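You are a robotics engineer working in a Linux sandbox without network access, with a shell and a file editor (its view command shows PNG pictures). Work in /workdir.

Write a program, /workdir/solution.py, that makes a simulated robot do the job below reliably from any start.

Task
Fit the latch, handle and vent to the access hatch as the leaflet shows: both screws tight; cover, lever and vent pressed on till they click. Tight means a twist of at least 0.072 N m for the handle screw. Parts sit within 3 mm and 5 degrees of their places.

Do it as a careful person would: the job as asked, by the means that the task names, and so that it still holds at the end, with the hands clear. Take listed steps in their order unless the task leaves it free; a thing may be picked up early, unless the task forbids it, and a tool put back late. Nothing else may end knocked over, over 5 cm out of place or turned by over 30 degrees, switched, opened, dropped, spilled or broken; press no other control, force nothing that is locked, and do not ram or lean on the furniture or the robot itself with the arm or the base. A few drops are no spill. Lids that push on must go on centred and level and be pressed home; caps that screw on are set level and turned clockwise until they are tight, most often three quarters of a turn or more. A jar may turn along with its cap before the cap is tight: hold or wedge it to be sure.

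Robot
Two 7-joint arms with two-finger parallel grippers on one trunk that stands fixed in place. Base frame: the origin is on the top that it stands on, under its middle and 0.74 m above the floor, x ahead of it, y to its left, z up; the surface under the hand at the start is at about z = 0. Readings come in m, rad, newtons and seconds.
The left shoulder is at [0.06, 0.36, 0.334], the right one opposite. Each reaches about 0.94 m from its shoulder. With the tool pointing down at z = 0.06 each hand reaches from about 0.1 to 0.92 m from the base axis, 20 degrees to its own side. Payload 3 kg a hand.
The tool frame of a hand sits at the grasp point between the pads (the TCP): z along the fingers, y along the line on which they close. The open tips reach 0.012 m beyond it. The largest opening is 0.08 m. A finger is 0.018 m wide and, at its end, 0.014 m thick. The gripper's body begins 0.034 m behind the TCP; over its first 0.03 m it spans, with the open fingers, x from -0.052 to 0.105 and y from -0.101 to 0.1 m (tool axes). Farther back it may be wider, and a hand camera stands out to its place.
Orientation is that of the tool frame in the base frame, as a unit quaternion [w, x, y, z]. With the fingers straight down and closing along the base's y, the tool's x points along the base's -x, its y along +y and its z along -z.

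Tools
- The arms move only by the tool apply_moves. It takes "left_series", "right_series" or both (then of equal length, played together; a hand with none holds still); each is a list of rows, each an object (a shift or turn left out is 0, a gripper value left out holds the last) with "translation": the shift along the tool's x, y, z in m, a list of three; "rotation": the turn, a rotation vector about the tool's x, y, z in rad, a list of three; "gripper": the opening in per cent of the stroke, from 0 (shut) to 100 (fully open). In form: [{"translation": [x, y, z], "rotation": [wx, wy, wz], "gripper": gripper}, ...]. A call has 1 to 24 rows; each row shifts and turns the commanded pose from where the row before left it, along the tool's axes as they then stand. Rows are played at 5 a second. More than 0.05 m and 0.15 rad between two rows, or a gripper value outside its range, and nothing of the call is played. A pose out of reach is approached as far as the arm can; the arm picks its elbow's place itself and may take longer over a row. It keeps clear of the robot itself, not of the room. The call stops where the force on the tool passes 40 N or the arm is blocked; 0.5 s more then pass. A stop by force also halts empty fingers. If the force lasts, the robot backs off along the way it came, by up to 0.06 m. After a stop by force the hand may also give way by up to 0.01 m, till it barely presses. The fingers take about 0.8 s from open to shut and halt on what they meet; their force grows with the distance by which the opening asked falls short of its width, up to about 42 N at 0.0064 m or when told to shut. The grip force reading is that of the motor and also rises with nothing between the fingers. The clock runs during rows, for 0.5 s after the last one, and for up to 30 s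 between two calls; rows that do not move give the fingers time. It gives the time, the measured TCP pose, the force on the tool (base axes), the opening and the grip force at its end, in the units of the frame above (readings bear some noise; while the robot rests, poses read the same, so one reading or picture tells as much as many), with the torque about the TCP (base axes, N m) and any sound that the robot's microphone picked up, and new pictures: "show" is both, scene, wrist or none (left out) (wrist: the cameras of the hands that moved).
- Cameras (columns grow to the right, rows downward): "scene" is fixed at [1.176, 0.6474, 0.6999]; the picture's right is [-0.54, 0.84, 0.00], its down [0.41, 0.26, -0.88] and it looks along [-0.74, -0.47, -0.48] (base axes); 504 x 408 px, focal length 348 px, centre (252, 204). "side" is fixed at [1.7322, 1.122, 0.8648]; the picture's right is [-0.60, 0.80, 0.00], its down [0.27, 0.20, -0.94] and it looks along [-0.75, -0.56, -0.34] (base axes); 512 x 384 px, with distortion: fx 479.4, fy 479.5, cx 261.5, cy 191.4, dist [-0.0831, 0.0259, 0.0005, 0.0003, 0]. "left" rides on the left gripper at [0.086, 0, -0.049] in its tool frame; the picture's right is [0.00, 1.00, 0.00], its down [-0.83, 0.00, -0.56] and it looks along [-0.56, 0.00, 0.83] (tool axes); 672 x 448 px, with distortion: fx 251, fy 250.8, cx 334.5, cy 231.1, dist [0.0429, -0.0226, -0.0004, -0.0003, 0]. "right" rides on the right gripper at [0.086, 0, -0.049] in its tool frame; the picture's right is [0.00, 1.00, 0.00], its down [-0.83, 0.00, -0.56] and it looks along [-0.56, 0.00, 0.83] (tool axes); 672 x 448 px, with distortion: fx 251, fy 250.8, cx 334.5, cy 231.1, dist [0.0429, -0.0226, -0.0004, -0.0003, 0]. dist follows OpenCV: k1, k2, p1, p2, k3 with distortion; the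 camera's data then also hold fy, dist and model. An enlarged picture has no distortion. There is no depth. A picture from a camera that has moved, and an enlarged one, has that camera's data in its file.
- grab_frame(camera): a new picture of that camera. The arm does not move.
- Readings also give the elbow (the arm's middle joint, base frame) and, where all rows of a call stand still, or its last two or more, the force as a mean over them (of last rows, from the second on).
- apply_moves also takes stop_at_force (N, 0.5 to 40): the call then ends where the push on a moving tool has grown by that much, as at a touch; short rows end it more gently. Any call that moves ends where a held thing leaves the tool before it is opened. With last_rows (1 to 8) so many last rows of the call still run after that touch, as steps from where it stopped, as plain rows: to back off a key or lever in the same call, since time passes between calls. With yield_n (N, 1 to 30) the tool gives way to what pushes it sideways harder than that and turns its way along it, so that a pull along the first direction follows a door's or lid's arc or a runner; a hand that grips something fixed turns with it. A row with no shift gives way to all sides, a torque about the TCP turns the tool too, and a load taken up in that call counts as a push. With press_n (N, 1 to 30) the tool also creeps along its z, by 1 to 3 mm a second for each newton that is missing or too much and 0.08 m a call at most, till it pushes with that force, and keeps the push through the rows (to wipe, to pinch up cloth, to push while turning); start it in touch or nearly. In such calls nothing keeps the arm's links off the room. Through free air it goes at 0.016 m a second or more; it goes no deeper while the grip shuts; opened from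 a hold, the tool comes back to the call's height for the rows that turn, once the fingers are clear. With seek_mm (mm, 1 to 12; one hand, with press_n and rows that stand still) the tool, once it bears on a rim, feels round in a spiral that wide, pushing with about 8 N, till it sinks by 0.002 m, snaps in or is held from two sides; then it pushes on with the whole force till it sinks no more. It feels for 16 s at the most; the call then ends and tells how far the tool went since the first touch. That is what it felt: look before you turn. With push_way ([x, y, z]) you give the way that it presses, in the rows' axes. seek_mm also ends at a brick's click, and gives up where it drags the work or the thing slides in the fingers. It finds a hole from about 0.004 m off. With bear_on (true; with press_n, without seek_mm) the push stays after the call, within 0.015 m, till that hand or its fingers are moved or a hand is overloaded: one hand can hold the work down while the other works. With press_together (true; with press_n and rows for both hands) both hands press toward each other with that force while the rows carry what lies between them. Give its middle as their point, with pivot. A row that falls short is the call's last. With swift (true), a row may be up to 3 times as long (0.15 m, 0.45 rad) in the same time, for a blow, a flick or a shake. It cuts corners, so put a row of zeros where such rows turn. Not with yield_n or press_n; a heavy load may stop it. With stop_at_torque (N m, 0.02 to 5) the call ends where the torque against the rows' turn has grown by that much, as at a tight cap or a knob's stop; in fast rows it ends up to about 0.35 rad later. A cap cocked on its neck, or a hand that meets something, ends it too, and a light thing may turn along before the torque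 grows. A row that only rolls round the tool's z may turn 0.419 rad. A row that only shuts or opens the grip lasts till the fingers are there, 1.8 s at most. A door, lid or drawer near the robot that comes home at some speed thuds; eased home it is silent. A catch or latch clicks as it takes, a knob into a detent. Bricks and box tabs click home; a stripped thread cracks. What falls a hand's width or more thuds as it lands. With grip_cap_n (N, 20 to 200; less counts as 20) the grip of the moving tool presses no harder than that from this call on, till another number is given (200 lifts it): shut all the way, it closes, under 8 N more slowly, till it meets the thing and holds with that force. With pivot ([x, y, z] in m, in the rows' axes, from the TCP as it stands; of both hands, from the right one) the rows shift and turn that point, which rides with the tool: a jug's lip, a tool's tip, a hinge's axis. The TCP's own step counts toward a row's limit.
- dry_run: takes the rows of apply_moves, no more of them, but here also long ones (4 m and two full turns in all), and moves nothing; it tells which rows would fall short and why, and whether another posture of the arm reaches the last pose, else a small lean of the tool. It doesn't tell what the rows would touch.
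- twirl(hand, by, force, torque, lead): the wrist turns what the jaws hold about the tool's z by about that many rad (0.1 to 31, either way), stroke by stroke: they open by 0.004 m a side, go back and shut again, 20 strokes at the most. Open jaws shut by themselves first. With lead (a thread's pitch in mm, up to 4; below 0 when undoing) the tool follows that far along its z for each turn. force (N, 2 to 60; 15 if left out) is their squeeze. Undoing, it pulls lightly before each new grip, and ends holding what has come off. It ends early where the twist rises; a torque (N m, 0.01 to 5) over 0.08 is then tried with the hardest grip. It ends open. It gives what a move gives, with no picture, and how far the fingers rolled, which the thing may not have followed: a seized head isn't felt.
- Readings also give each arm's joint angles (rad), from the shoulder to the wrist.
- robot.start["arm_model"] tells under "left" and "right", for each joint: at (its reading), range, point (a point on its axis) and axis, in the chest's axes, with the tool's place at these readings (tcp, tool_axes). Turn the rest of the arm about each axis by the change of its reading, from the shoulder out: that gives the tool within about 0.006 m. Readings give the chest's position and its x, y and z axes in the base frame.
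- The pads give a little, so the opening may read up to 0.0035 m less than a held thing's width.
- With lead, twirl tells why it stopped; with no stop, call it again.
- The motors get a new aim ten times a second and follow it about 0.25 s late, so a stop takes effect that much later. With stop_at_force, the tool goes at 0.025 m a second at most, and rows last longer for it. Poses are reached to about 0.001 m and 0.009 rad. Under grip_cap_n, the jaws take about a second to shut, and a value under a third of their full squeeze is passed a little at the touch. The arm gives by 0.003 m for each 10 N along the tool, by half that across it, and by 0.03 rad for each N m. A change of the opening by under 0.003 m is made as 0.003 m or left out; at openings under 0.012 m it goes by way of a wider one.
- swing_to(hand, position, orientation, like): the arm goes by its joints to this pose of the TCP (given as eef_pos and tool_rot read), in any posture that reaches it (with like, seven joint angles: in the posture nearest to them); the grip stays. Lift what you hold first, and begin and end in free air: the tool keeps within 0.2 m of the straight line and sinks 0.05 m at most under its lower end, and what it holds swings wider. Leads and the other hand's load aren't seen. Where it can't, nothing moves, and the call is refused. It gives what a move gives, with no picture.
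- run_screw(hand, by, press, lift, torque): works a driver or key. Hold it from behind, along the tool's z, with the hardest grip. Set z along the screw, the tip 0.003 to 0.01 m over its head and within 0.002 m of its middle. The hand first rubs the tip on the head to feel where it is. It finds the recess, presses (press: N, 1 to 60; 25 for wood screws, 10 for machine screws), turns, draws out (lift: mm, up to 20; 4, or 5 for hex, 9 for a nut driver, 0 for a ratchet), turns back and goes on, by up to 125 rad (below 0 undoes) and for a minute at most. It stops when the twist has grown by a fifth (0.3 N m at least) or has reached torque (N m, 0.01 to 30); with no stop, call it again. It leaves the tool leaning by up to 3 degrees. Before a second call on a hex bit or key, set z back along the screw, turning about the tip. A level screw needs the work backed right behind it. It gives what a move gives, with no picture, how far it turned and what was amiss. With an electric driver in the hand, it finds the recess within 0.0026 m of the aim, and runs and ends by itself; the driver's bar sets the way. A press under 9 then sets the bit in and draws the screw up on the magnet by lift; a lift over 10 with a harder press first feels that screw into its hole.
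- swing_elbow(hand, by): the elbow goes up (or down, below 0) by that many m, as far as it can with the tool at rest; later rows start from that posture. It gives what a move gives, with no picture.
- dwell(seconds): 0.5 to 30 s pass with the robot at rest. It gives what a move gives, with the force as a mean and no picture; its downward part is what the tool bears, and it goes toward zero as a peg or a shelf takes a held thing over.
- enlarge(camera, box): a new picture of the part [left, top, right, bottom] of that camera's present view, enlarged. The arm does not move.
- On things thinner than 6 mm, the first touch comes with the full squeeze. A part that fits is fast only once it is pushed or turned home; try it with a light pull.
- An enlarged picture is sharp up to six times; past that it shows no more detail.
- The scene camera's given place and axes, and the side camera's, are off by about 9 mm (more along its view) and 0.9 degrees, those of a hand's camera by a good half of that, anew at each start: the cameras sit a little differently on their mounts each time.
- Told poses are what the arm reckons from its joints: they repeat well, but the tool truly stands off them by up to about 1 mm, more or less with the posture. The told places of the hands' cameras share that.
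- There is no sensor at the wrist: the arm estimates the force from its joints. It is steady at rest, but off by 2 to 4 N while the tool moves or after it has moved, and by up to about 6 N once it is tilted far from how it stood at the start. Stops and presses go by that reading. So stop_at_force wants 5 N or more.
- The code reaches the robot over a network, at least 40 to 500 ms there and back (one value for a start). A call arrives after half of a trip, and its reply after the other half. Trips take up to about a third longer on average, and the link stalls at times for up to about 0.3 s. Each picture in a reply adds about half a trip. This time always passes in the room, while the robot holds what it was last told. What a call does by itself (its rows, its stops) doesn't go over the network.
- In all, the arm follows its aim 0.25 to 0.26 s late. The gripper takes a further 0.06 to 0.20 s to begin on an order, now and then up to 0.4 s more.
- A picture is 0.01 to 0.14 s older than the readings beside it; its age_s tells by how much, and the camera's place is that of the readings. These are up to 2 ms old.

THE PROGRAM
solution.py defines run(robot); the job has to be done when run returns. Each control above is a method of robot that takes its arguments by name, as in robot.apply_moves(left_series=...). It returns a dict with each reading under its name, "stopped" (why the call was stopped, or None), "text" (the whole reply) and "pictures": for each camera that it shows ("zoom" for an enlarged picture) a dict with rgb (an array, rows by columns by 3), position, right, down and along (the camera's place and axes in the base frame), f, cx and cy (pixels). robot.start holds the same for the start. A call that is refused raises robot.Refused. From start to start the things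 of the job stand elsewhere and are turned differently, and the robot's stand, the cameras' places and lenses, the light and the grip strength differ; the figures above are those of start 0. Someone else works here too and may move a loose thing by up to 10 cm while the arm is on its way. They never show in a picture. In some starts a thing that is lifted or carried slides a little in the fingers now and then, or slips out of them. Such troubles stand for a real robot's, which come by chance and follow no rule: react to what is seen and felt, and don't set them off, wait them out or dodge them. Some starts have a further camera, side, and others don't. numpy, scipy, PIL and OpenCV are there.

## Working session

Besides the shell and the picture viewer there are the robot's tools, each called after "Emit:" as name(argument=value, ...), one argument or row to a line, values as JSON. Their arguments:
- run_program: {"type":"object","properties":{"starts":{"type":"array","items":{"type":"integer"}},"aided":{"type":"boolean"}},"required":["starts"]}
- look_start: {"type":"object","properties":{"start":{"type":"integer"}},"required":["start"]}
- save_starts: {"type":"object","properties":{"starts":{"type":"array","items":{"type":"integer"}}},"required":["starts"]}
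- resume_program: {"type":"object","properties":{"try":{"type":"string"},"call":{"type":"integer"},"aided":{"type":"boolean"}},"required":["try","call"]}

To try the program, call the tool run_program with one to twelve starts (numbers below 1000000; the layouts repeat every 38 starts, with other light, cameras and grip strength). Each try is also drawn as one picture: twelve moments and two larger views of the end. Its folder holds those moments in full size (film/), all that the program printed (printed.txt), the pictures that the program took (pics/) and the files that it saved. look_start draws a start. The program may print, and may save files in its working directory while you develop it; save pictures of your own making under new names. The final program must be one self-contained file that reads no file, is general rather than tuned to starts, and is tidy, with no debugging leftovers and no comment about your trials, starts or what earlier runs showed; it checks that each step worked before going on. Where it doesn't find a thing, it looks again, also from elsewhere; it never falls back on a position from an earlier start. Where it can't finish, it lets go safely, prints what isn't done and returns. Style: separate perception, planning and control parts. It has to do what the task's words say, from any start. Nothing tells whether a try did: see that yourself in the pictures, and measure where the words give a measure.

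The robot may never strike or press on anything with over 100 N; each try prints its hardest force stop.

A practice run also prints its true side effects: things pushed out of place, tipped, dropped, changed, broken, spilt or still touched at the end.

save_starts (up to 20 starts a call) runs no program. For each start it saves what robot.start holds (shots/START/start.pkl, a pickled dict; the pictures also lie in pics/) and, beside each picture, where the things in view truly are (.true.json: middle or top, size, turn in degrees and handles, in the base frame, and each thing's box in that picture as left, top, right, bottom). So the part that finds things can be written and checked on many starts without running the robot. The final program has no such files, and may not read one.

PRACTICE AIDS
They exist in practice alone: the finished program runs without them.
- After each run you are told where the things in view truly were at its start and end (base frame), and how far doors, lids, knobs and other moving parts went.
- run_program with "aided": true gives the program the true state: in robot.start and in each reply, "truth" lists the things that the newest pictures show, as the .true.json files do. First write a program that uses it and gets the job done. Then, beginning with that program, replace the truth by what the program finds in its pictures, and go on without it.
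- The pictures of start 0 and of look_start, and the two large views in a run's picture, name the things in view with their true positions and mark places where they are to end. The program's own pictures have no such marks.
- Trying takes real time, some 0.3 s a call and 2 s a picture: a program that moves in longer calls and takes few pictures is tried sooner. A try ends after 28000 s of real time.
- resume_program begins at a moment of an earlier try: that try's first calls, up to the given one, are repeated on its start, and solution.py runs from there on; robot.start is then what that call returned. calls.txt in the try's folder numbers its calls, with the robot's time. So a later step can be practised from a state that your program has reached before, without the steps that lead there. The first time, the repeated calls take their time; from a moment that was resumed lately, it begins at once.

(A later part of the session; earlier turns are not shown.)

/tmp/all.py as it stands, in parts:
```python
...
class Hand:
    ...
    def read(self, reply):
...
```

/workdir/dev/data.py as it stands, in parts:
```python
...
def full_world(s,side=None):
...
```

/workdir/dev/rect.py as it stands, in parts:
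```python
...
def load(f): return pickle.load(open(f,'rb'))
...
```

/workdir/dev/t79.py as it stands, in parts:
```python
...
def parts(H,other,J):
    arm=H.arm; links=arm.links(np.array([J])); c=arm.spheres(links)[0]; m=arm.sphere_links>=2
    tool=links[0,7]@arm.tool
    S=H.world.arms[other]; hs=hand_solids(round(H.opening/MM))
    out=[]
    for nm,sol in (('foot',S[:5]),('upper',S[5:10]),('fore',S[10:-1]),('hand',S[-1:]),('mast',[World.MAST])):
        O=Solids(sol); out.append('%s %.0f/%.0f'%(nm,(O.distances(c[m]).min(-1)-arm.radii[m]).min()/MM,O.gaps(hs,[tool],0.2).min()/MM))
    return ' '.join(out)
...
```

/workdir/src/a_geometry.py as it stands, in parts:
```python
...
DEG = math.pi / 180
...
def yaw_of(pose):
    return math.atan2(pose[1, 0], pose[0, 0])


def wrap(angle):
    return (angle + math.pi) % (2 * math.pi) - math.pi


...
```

View /workdir/runs/041_start400/film.png

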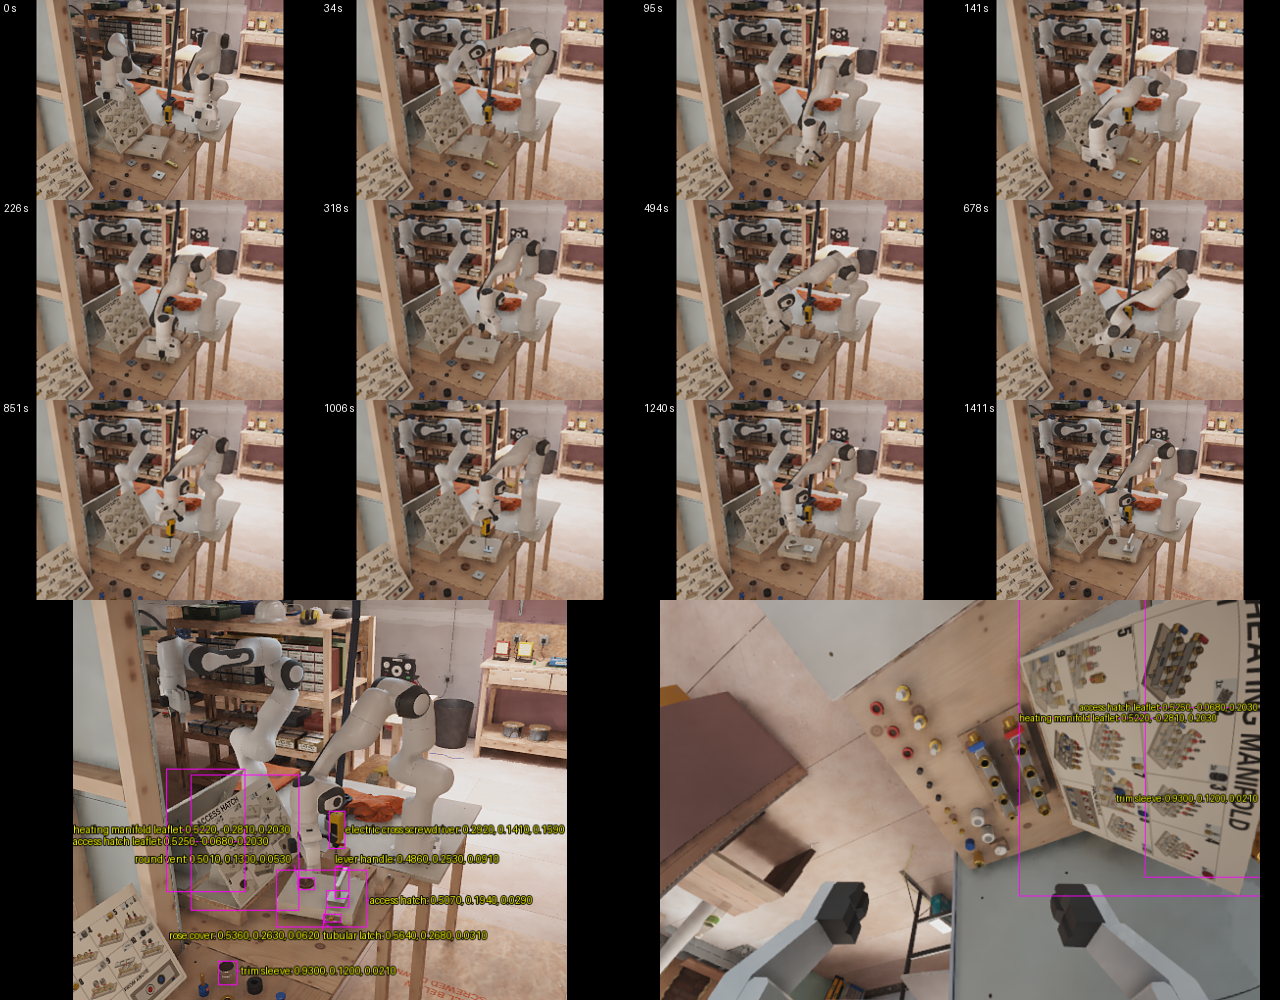

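```bash
cd /workdir/runs/041_start400; ls pics | wc -l; ls pics | grep -v json | head -150 | tr '\n' ' '; echo; sed -n 1,3p calls.txt | cut -c1-200; cat /workdir/dev/mm.py; cat /workdir/dev/t76.py | head -30
```

```text
546
000_left.png 000_right.png 000_scene.png 000_side.png 005_left.png 007_right.png 010_left.png 012_right.png 016_zoom.png 019_zoom.png 021_zoom.png 023_zoom.png 026_zoom.png 029_zoom.png 032_zoom.png 034_zoom.png 039_zoom.png 041_zoom.png 044_zoom.png 047_zoom.png 049_zoom.png 052_zoom.png 054_zoom.png 057_zoom.png 059_zoom.png 062_zoom.png 071_zoom.png 074_zoom.png 076_zoom.png 079_zoom.png 081_zoom.png 083_zoom.png 086_zoom.png 092_zoom.png 094_zoom.png 103_zoom.png 113_zoom.png 115_zoom.png 118_zoom.png 120_zoom.png 122_zoom.png 125_zoom.png 127_zoom.png 129_zoom.png 132_zoom.png 134_zoom.png 140_zoom.png 142_zoom.png 143_zoom.png 145_zoom.png 146_zoom.png 160_zoom.png 162_zoom.png 165_zoom.png 167_zoom.png 176_zoom.png 181_zoom.png 188_zoom.png 189_zoom.png 191_zoom.png 192_zoom.png 199_zoom.png 202_zoom.png 204_zoom.png 208_zoom.png 212_zoom.png 217_zoom.png 219_zoom.png 220_zoom.png 223_zoom.png 224_zoom.png 231_zoom.png 233_zoom.png 236_zoom.png 239_zoom.png 241_zoom.png 248_zoom.png 250_zoom.png 252_zoom.png 255_zoom.png 258_zoom.png 266_zoom.png 268_zoom.png 270_zoom.png 272_zoom.png 274_zoom.png 277_zoom.png 279_zoom.png 281_zoom.png 287_zoom.png 289_zoom.png 293_zoom.png 295_zoom.png 297_zoom.png 299_zoom.png 301_zoom.png 303_zoom.png 308_zoom.png 317_zoom.png 319_zoom.png 322_zoom.png 324_zoom.png 327_zoom.png 337_zoom.png 339_zoom.png 341_zoom.png 343_zoom.png 345_zoom.png 347_zoom.png 351_zoom.png 355_zoom.png 357_zoom.png 360_zoom.png 365_zoom.png 367_zoom.png 368_zoom.png 370_zoom.png 371_zoom.png 379_zoom.png 381_zoom.png 383_zoom.png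 385_zoom.png 387_zoom.png 393_zoom.png 396_zoom.png 403_zoom.png 405_zoom.png 408_zoom.png 414_zoom.png 417_zoom.png 418_zoom.png 420_zoom.png 421_zoom.png 425_zoom.png 431_zoom.png 434_zoom.png 437_zoom.png 440_zoom.png 444_zoom.png 449_zoom.png 452_zoom.png 459_zoom.png 462_zoom.png 464_zoom.png 469_zoom.png 472_zoom.png 473_zoom.png 475_zoom.png 476_zoom.png 480_zoom.png 
1 1.8 s apply_moves
2 3.0 s apply_moves
3 5.2 s swing_to
import sys,cv2,numpy as np
# usage: mm.py cols scale files... (keeps aspect; pads)
cols=int(sys.argv[1]); sc=float(sys.argv[2]); ims=[]
for f in sys.argv[3:]:
    i=cv2.imread(f)
    for k in range(0,i.shape[1],672) if i.shape[1]%672==0 else [None]:
        j=i if k is None else i[:,k:k+672]
        j=cv2.resize(j,(int(672*sc),int(448*sc)),interpolation=cv2.INTER_AREA if sc<1 else cv2.INTER_CUBIC)
        cv2.putText(j,f.split('/')[-1][:-4],(4,14),0,0.5,(0,255,255),1); ims.append(j)
while len(ims)%cols: ims.append(np.zeros_like(ims[0]))
cv2.imwrite('/workdir/pics/m.png',np.vstack([np.hstack(ims[i:i+cols]) for i in range(0,len(ims),cols)]))
from h import *
def replies(d):
    out={}; f=open(d+'/log.pkl','rb')
    while True:
        try: n,name,k,r=pickle.load(f); out[n]=(name,k,r)
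        except EOFError: return out
def near(job,r,side,without=()):
    H=[h.hand for h in job.pair if h.hand.side==side][0]
    for h in job.pair: h.hand.read(r)
    w=job.world; sp=H.space(None,without); O=sp.obstacles
    print('tcp',(H.pose[:3,3]/MM).round(),'z',H.pose[:3,2].round(2),'y',H.pose[:3,1].round(2),'open %.0f'%(H.opening/MM),'J',H.joints.round(2),'armgap %.0f'%(sp.arm_gaps(H.joints[None])[0]/MM),'F',H.force.round(1),'M',np.round(r[side+'_ft_torque'],2))
    res=[]
    for o in range(len(O.poses)):
        g=Solids([(O.round[o],O.poses[o],O.halves[o])]).gaps(sp.hand,[H.pose])[0]
        if g.min()<0.012: print('   gap %.1f hand solid %d obst at bench'%(g.min()/MM,g.argmin()),(apply(inverse(w.bench),O.poses[o,:3,3])/MM).round(),(O.halves[o]/MM).round())
    return H
if __name__=='__main__':
    d='/workdir/runs/'+sys.argv[1]; R=replies(d); job=job_at(d,int(sys.argv[2]))
    for c in sys.argv[4:]:
        print(c,R[int(c)][0],R[int(c)][2]['stopped'] and R[int(c)][2]['stopped'][:60]); near(job,R[int(c)][2],sys.argv[3])
```

```bash
cd /workdir/runs/041_start400/pics; python3 /workdir/dev/mm.py 4 0.55 092_zoom.png 094_zoom.png 103_zoom.png 113_zoom.png 115_zoom.png 127_zoom.png 132_zoom.png 134_zoom.png 140_zoom.png 142_zoom.png 162_zoom.png 167_zoom.png
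```

```text
(no output)
```

View /workdir/pics/m.png

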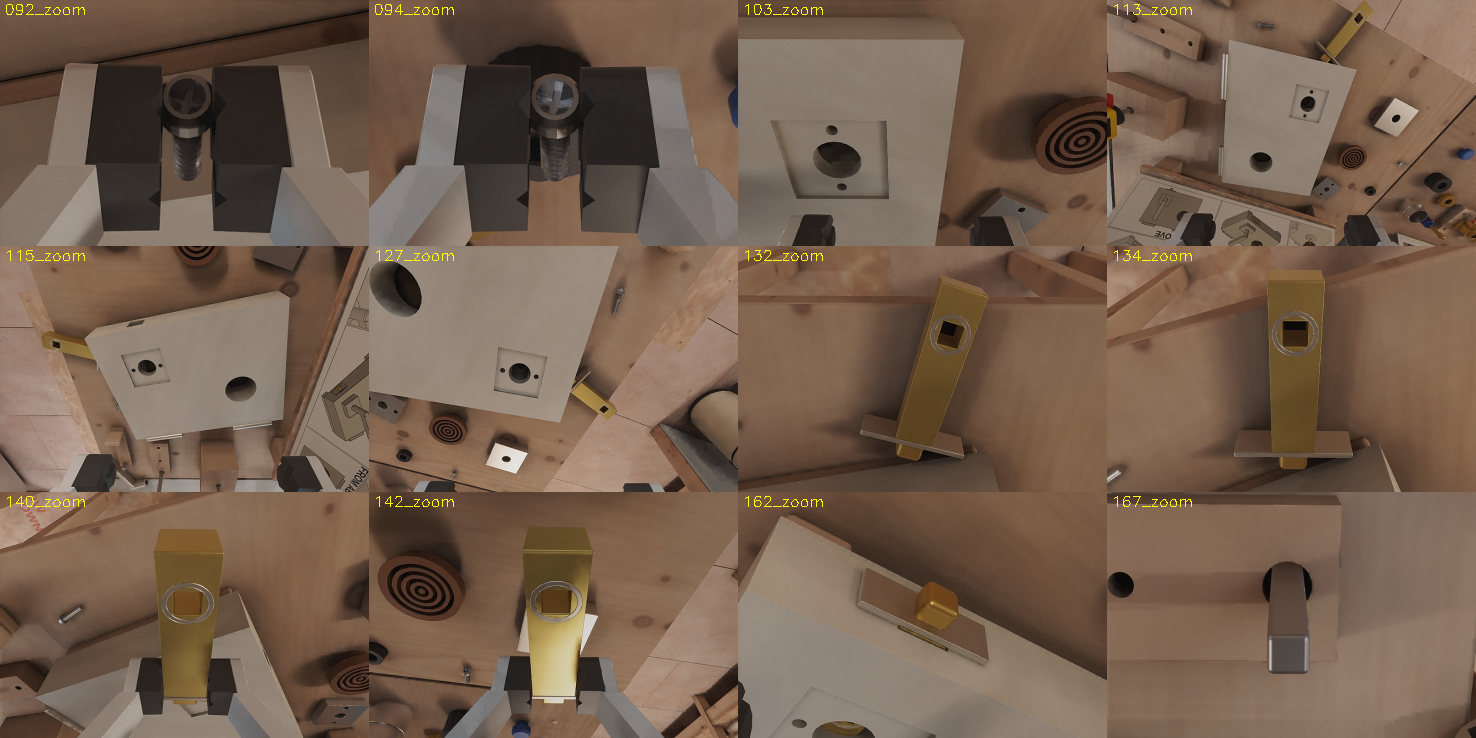

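```bash
cd /workdir/runs/041_start400/pics; python3 /workdir/dev/mm.py 4 0.55 016_zoom.png 019_zoom.png 021_zoom.png 023_zoom.png 026_zoom.png 029_zoom.png 032_zoom.png 034_zoom.png 039_zoom.png 041_zoom.png 044_zoom.png 047_zoom.png 049_zoom.png 052_zoom.png 054_zoom.png 057_zoom.png 059_zoom.png 062_zoom.png 071_zoom.png 074_zoom.png; sed -n 55,135p ../calls.txt | tr '\n' ';' | cut -c1-2400
```

```text
55 103.3 s swing_to;56 103.5 s enlarge;57 107.4 s swing_to;58 107.6 s enlarge;59 111.3 s swing_to;60 111.6 s enlarge;61 115.3 s swing_to;62 115.5 s enlarge;63 117.2 s swing_to;64 117.4 s enlarge;65 121.0 s swing_to;66 121.2 s enlarge;67 126.0 s swing_to;68 126.2 s enlarge;69 127.9 s apply_moves;70 132.6 s apply_moves;71 133.9 s apply_moves;72 136.8 s apply_moves;73 137.1 s enlarge;74 140.8 s swing_to;75 141.1 s enlarge;76 143.1 s apply_moves;77 145.4 s apply_moves;78 146.8 s apply_moves;79 149.4 s apply_moves;80 151.4 s apply_moves;81 154.0 s swing_to;82 154.2 s enlarge;83 157.7 s apply_moves;84 159.5 s apply_moves;85 164.2 s apply_moves;86 165.7 s apply_moves;87 167.7 s apply_moves;88 168.8 s apply_moves;89 170.8 s swing_to;90 171.1 s enlarge;91 175.1 s swing_to;92 175.3 s enlarge;93 177.4 s swing_to;94 177.7 s enlarge;95 180.7 s swing_to;96 180.9 s enlarge;97 182.8 s swing_to;98 183.2 s enlarge;99 187.0 s swing_to;100 187.2 s enlarge;101 193.5 s swing_to;102 193.8 s enlarge;103 195.8 s swing_to;104 196.1 s enlarge;105 199.9 s swing_to;106 200.2 s enlarge;107 202.2 s swing_to;108 202.4 s enlarge;109 204.1 s apply_moves;110 208.5 s apply_moves;111 209.7 s apply_moves;112 212.6 s apply_moves;113 212.9 s enlarge;114 216.8 s swing_to;115 217.1 s enlarge;116 217.6 s enlarge;117 219.3 s apply_moves;118 219.6 s enlarge;119 220.1 s enlarge;120 221.2 s apply_moves;121 226.0 s apply_moves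;122 227.1 s apply_moves;123 229.0 s apply_moves;124 230.0 s apply_moves;125 231.1 s swing_to;126 234.5 s apply_moves;127 237.6 s apply_moves;128 239.7 s apply_moves;129 241.5 s apply_moves;130 247.1 s swing_to;131 247.3 s enlarge;132 249.7 s swing_to;133 250.0 s enlarge;134 255.2 s swing_to;135 255.4 s enlarge;
```

View /workdir/pics/m.png

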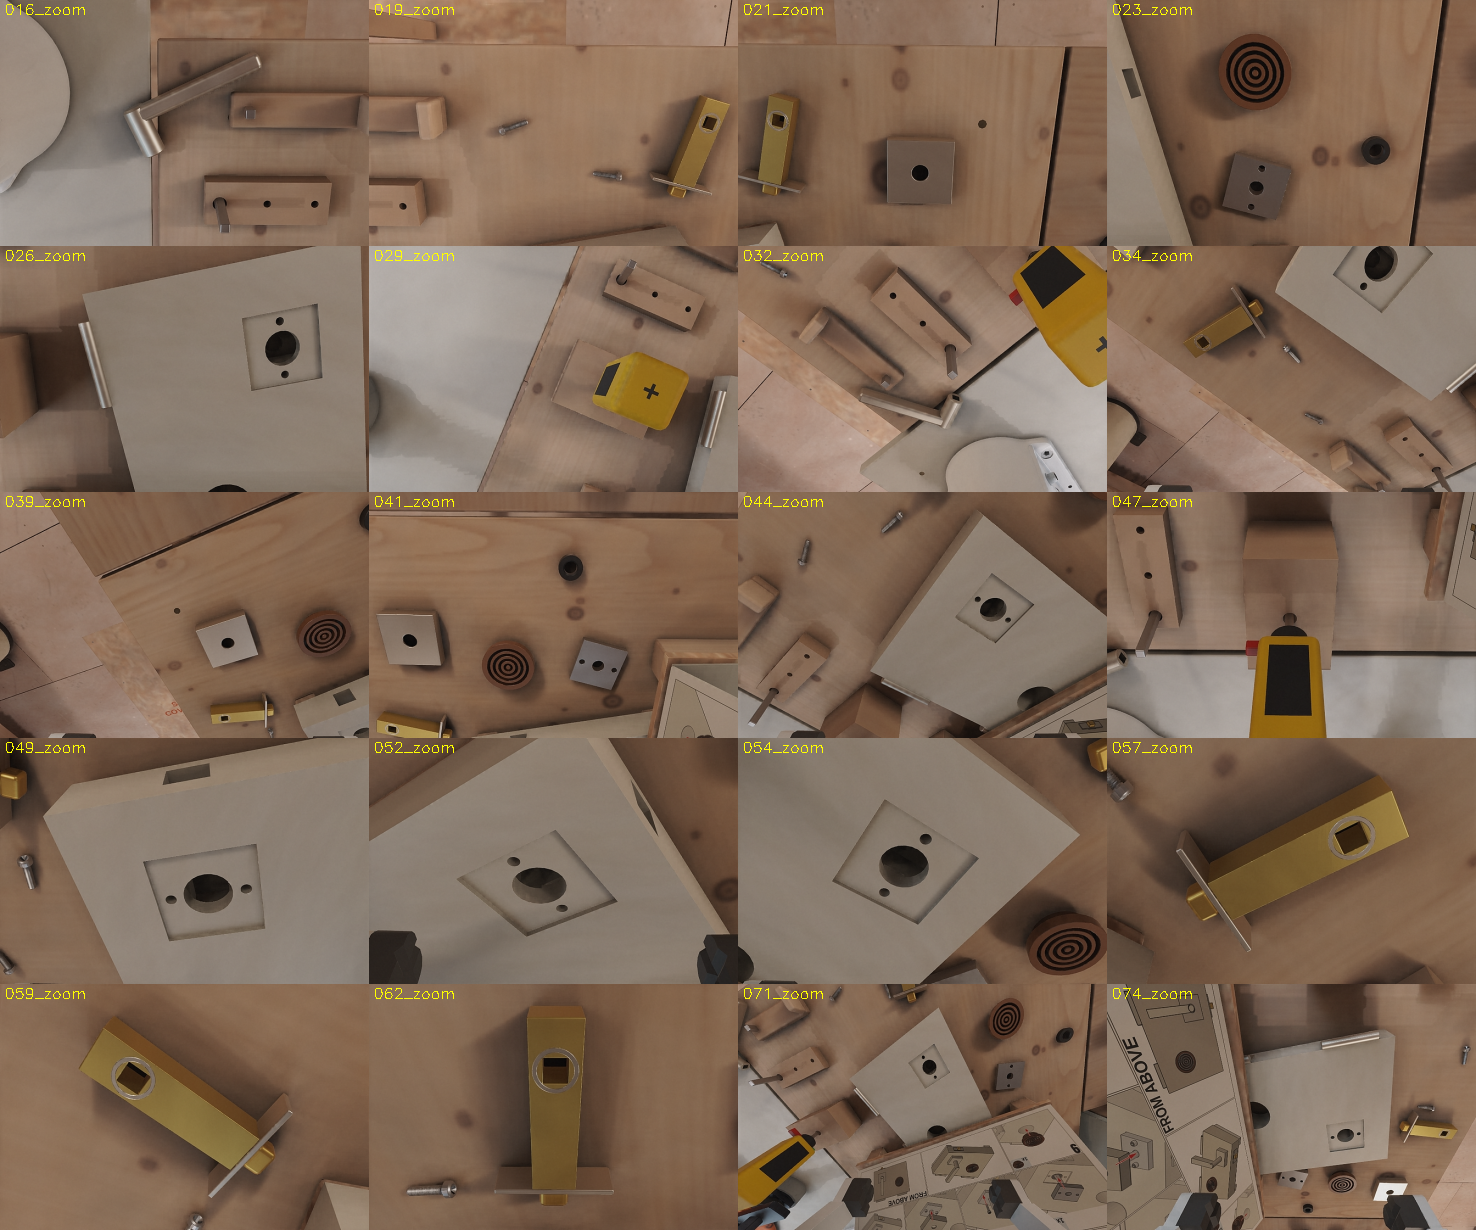

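```bash
cd /workdir; ls shots | tr '\n' ' '; ls shots/20 shots/20/pics 2>/dev/null | head -20; python3 - <<'EOF'
import json,glob
for f in sorted(glob.glob('/workdir/shots/20/**/*scene*.true.json',recursive=True)):
    d=json.load(open(f))
    d=d if isinstance(d,list) else d.get('things',d)
    for t in d:
        if 'latch' in json.dumps(t) or 'access hatch"' in json.dumps(t): print(json.dumps(t)[:700])
EOF
ls runs | grep -E "start(20|58|96|134|172|210|248|286)$"
```

```text
0 1 10 11 12 13 14 15 16 17 18 19 2 20 21 22 23 24 25 26 27 28 29 3 30 31 32 33 34 35 36 37 4 5 6 7 8 9 shots/20:
pics
start.pkl

shots/20/pics:
000_left.json
000_left.png
000_left.true.json
000_right.json
000_right.png
000_right.true.json
000_scene.json
000_scene.png
000_scene.true.json
000_side.json
000_side.png
000_side.true.json
{"name": "access hatch", "centre": [0.522, 0.101, 0.029], "size": [0.25, 0.199, 0.057], "yaw": 101.0, "tilt": 0, "foot_top_z": [0.0, 0.057], "box": [246, 181, 286, 215]}
{"name": "tubular latch", "centre": [0.604, 0.315, 0.009], "size": [0.056, 0.09, 0.019], "yaw": -15.0, "tilt": 0, "foot_top_z": [0.0, 0.019], "box": [231, 178, 245, 188]}
018_start20
019_start20
022_start58
036_start172
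039_start286
```

```bash
cd /workdir; python3 - <<'EOF'
import json,glob
for s in range(38):
    f=f'/workdir/shots/{s}/pics/000_scene.true.json'
    d=json.load(open(f)); d=d if isinstance(d,list) else d.get('things',d)
    for t in d:
        if t['name']=='tubular latch': print(s,t['yaw'],t['tilt'],end=' | ')
EOF
echo; for d in 019_start20 022_start58 036_start172 039_start286; do echo $d; grep -m3 -E "TAKE latch|LETGO latch" runs/$d/log.txt | cut -c1-160; done; cd dev; sed -n 1,30p t25.py | cut -c1-220
```

```text
0 -91.0 0 | 1 43.0 0 | 2 3.0 0 | 3 -98.0 0 | 4 -57.0 0 | 5 59.0 0 | 6 94.0 0 | 7 -2.0 0 | 8 28.0 0 | 9 -85.0 0 | 10 -22.0 0 | 11 -139.0 0 | 12 40.0 0 | 13 180.0 0 | 14 76.0 0 | 15 5.0 0 | 16 -116.0 0 | 17 24.0 0 | 18 -169.0 0 | 19 -95.0 0 | 20 -15.0 0 | 21 -90.0 0 | 22 78.0 0 | 23 -86.0 0 | 24 -94.0 0 | 25 -178.0 0 | 26 -146.0 0 | 27 137.0 0 | 28 -90.0 0 | 29 103.0 0 | 30 12.0 0 | 31 24.0 0 | 32 -161.0 0 | 33 -92.0 0 | 34 106.0 0 | 35 -24.0 0 | 36 -90.0 0 | 37 -90.0 0 | 
019_start20
022_start58
036_start172
  #50 t81 TAKE latch lean 0 open 28  tcp [0.0 43.0 16.7]
  #61 t102 LETGO latch lean 0 F [0.6 0.4 1.1] at [-70.9 324.5 1.0][0.3 -0.0 -146.1]
  #98 t170 TAKE latch lean 8 open 28  tcp [0.0 43.7 14.4]
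039_start286
  #47 t75 TAKE latch lean 0 open 28  tcp [0.0 43.0 19.0]
  #58 t95 LETGO latch lean 0 F [-2.1 1.6 -1.9] at [-70.7 324.8 1.2][-0.1 0.3 -146.0]
  #97 t160 TAKE latch lean 7 open 28  tcp [0.0 44.0 16.6]
from data import *
# kinematic rehearsal of the whole job
def bx(w,p): return (apply(inverse(w.bench),p)*1000).round()[:2].astype(int).tolist()
lean=lambda r:'%.0f'%(np.arccos(min(1,-r.tool[2,2]))/DEG)
class Sim:
    def __init__(s,n): s.w,s.L,s.T=full_world(n); s.log=[]; s.w.is_surveyed=True
    def fix(s):
        for p in s.w.parts[4:6]: p.pose=resting_like(SCREW,p.pose)[0]
    def take(s,part,r):
        s.L.load=(part.kind,r.held); s.L.opening=part.kind and grasps_of(part.kind).widths[r.grasp]-.001; part.pose=None
    def leave(s,part,r): part.pose=r.tool@r.held; s.L.load=None; s.L.opening=.08
    def park(s,part,keep_out,depth):
        places=list(parking_places(s.w,part,keep_out)); r=plan_fetch(s.L,part,lambda:places)
        if not r: s.log.append(f'[no park {part.name} {len(places)}]'); return False
        s.take(part,r); r=plan_putting(s.L,part,places)[0]; s.leave(part,r); s.log.append(f'park {part.name} {bx(s.w,part.middle)}'); return True
    def move_hatch(s,wishes):
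        for path,way,keep in itertools.islice(plan_hatch_move(s.L,wishes),6):
            if all(s.park(p,keep,1) for p in way):
                d=inverse(s.w.bench)@path[-1]; d0=inverse(s.w.bench)@path[0]; s.log.append(f'HATCH {((d-d0)[:2,3]*1000).round()} {wrap(yaw_of(d)-yaw_of(d0))/DEG:.0f}'); s.w.move_hatch(path[-1]); return True
        s.log.append('[no hatch move]'); return False
    def make_way(s,part,seat):
        w=s.w; s.log.append('way:'+part.name); loose=[p for p in w.loose() if p is not part]
        if not best_transfer(seat): accesses,things=[seat_accesses(s.L,part,loose)[0][1]],loose
        else: accesses,things=sources(s.L,part,[w.hatch,*w.riders(),*loose]),[w.hatch,*loose]
        sw=[swept_by(r,part.kind) for r in some_reaches(accesses)]; bl=[blockers_of(x,things) for x in sw]
        for x,b in sorted(zip(sw,bl),key=lambda o:len(o[1])+2*(w.hatch in o[1]))[:3]:
            if w.hatch in b and len(b)==1: return s.move_hatch([x for x,b in zip(sw,bl) if b==[w.hatch]])
            if b and all(s.park(p,x,1) for p in b if p is not w.hatch): return True
        s.log.append(f'[no way {len(sw)}]'); return False
    def swap(s):grep: runs/019_start20/log.txt: No such file or directory
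grep: runs/022_start58/log.txt: No such file or directory
```

```bash
cd /workdir/dev; grep -n "def full_world" -A22 data.py | cut -c1-200; cat > t91.py <<'EOF'
from data import *
import json
for s in range(38):
    w,L,T=full_world(s)
    d=json.load(open(f'/workdir/shots/{s}/pics/000_scene.true.json')); d=d if isinstance(d,list) else d.get('things',d)
    t=[t for t in d if t['name']=='tubular latch'][0]
    print(s,'%.0f'%(wrap(yaw_of(w.parts[0].pose)-t['yaw']*DEG)/DEG),end=' | ')
EOF
python3 t91.py
```

```text
25:def full_world(s,side=None):
26-    d=dirs()[s]; c=load(d+'/cal.pkl'); F=load(d+'/found.pkl')
27-    class R: start=load(f'/workdir/shots/{s}/start.pkl')
28-    w=World(); H={k:Hand(R,k,w) for k in('left','right')}; w.bench=c['bench']
29-    T=dict(zip(KEYS,w.things)); T['hatch'].pose=c['hatch']; T['driver'].pose=w.bench@DRIVER_IN_HOLDER; T['spindle'].pose=w.bench@SPINDLE_IN_HOLDER
30-    for n,p in F.items(): T[n].pose=p
31-    main=side or('left' if abs(yaw_of(w.bench))<.3 else 'right'); o=H['right' if main=='left' else 'left']
32-    set_hand(o,plan_rest(o)); H[main].other=o; o.other=H[main]; return w,H[main],T
0 -180 | 1 -179 | 2 -180 | 3 -180 | 4 -180 | 5 -180 | 6 180 | 7 180 | 8 180 | 9 -180 | 10 180 | 11 -180 | 12 -180 | 13 -180 | 14 -180 | 15 -180 | 16 180 | 17 180 | 18 -180 | 19 180 | 20 -180 | 21 -180 | 22 -179 | 23 -180 | 24 -180 | 25 -180 | 26 180 | 27 -180 | 28 180 | 29 -180 | 30 -180 | 31 180 | 32 180 | 33 180 | 34 180 | 35 -180 | 36 180 | 37 180 | 
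```

```bash
cd /workdir/runs/041_start400/pics; python3 /workdir/dev/mm.py 2 1.0 062_zoom.png 134_zoom.png 057_zoom.png 132_zoom.png
```

```text
(no output)
```

View /workdir/pics/m.png

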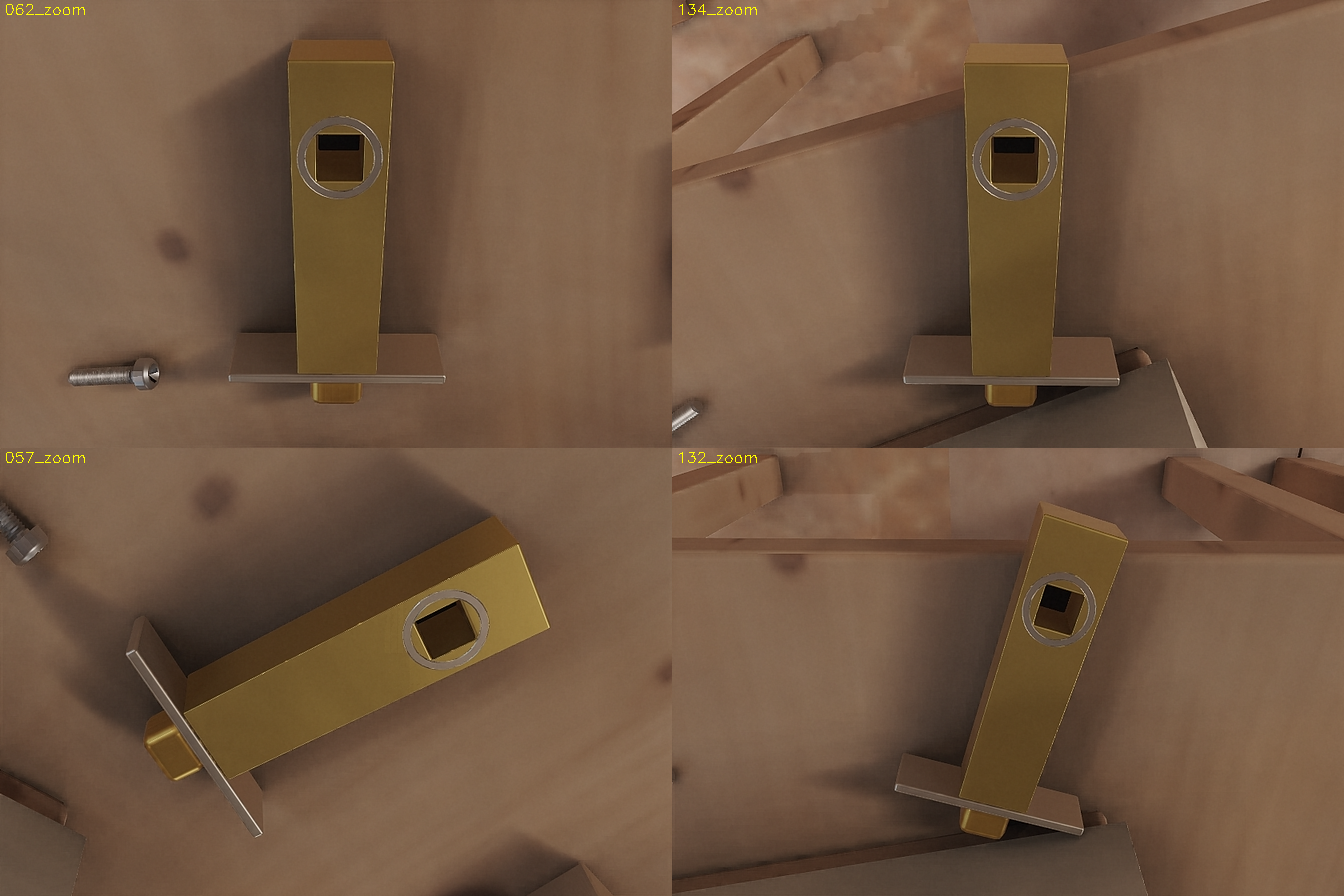

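```bash
cd /workdir/dev; cat > t92.py <<'EOF'
import numpy as np,sys
# start: hatch x y yaw | latch x y z yaw | spindle x y z yaw| cassette x y z | plate x y z yaw | cover x y z yaw | lever x y z yaw | vent x y z
def check(txt):
  for line in txt.strip().splitlines():
    s,rest=line.split(':'); P=[list(map(float,p.split())) for p in rest.split('|')]; hx,hy,a=P[0]; c,n=np.cos(np.radians(a)),np.sin(np.radians(a)); out=[]
    for name,p,per in zip('lat spi cas pla cov lev ven'.split(),P[1:],(180,90,0,180,90,360,0)):
        dx,dy=p[0]-hx,p[1]-hy; out.append('%s %.0f %.0f %.0f'%(name,c*dx+n*dy,-n*dx+c*dy,p[2])+(' %+.0f°'%((p[3]-a+per/2)%per-per/2) if per else ''))
    print(s,' | '.join(out))
if __name__=='__main__': check(sys.stdin.read())
EOF
python3 t92.py <<'EOF'
400:507 194 101|564 268 31 -79|538 262 54 -169|537 262 45|537 264 56 101|536 263 62 101|486 253 91 101|501 130 53
401:482 109 177|424 180 31 177|422 153 54 -93|422 154 45|423 154 56 -3|422 154 62 177|420 103 91 178|544 88 53
402:549 153 177|491 224 31 177|490 199 54 177|490 198 45|490 198 56 177|489 198 62 177|486 147 91 177|610 133 53
403:536 152 38|627 135 31 37|611 155 54 128|611 156 45|610 155 56 38|611 156 62 38|579 197 91 38|476 127 53
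404:528 105 -178|463 171 31 -178|464 145 54 -177|464 145 45|465 145 56 2|464 146 62 -88|468 95 91 -176|590 90 53
405:528 111 180|466 182 31 -180|465 155 54 0|466 155 45|467 154 56 0|466 154 62 0|465 103 91 179|590 94 53
406:591 110 -179|529 178 31 -179|529 151 54 -173|529 151 45|528 151 56 -179|529 151 62 -179|529 100 91 -179|654 93 53
407:548 124 180|487 194 31 180|487 168 54 179|487 168 45|487 168 56 180|487 167 62 -90|487 116 91 -180|610 107 53
408:594 117 177|537 189 31 177|536 163 54 -93|536 163 45|535 162 56 -3|535 163 62 177|532 112 91 177|656 97 53
409:528 111 180|466 182 31 180|466 154 54 179|467 154 45|467 153 56 180|466 153 62 -90|464 102 91 178|590 93 53
410:508 81 176|452 154 31 176|450 128 54 88|450 129 45|450 128 56 -4|449 128 62 -95|445 77 91 175|568 59 53
411:518 125 -179|456 192 31 -179|456 167 54 -179|456 166 45|456 166 56 0|456 166 62 -90|456 115 91 -179|581 108 53
EOF
```

```text
400 lat 62 -70 31 +0° | spi 61 -43 54 +0° | cas 61 -42 45 | pla 63 -43 56 +0° | cov 62 -42 62 +0° | lev 62 9 91 +0° | ven -62 18 53
401 lat 62 -68 31 +0° | spi 62 -41 54 +0° | cas 62 -42 45 | pla 61 -42 56 +0° | cov 62 -42 62 +0° | lev 62 9 91 +1° | ven -63 18 53
402 lat 62 -68 31 +0° | spi 61 -43 54 +0° | cas 61 -42 45 | pla 61 -42 56 +0° | cov 62 -42 62 +0° | lev 63 9 91 +0° | ven -62 17 53
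403 lat 61 -69 31 -1° | spi 61 -44 54 +0° | cas 62 -43 45 | pla 60 -43 56 +0° | cov 62 -43 62 +0° | lev 62 9 91 +0° | ven -63 17 53
404 lat 63 -68 31 +0° | spi 63 -42 54 +1° | cas 63 -42 45 | pla 62 -42 56 +0° | cov 63 -43 62 +0° | lev 60 8 91 +2° | ven -61 17 53
405 lat 62 -71 31 +0° | spi 63 -44 54 +0° | cas 62 -44 45 | pla 61 -43 56 +0° | cov 62 -43 62 +0° | lev 63 8 91 -1° | ven -62 17 53
406 lat 61 -69 31 +0° | spi 61 -42 54 +6° | cas 61 -42 45 | pla 62 -42 56 +0° | cov 61 -42 62 +0° | lev 62 9 91 +0° | ven -63 18 53
407 lat 61 -70 31 +0° | spi 61 -44 54 -1° | cas 61 -44 45 | pla 61 -44 56 +0° | cov 61 -43 62 +0° | lev 61 8 91 +0° | ven -62 17 53
408 lat 61 -69 31 +0° | spi 60 -43 54 +0° | cas 60 -43 45 | pla 61 -42 56 +0° | cov 61 -43 62 +0° | lev 62 8 91 +0° | ven -63 17 53
409 lat 62 -71 31 +0° | spi 62 -43 54 -1° | cas 61 -43 45 | pla 61 -42 56 +0° | cov 62 -42 62 +0° | lev 64 9 91 -2° | ven -62 18 53
410 lat 61 -69 31 +0° | spi 61 -43 54 +2° | cas 61 -44 45 | pla 61 -43 56 +0° | cov 62 -43 62 -1° | lev 63 8 91 -1° | ven -61 18 53
411 lat 61 -68 31 +0° | spi 61 -43 54 +0° | cas 61 -42 45 | pla 61 -42 56 -1° | cov 61 -42 62 -1° | lev 62 9 91 +0° | ven -63 18 53
```

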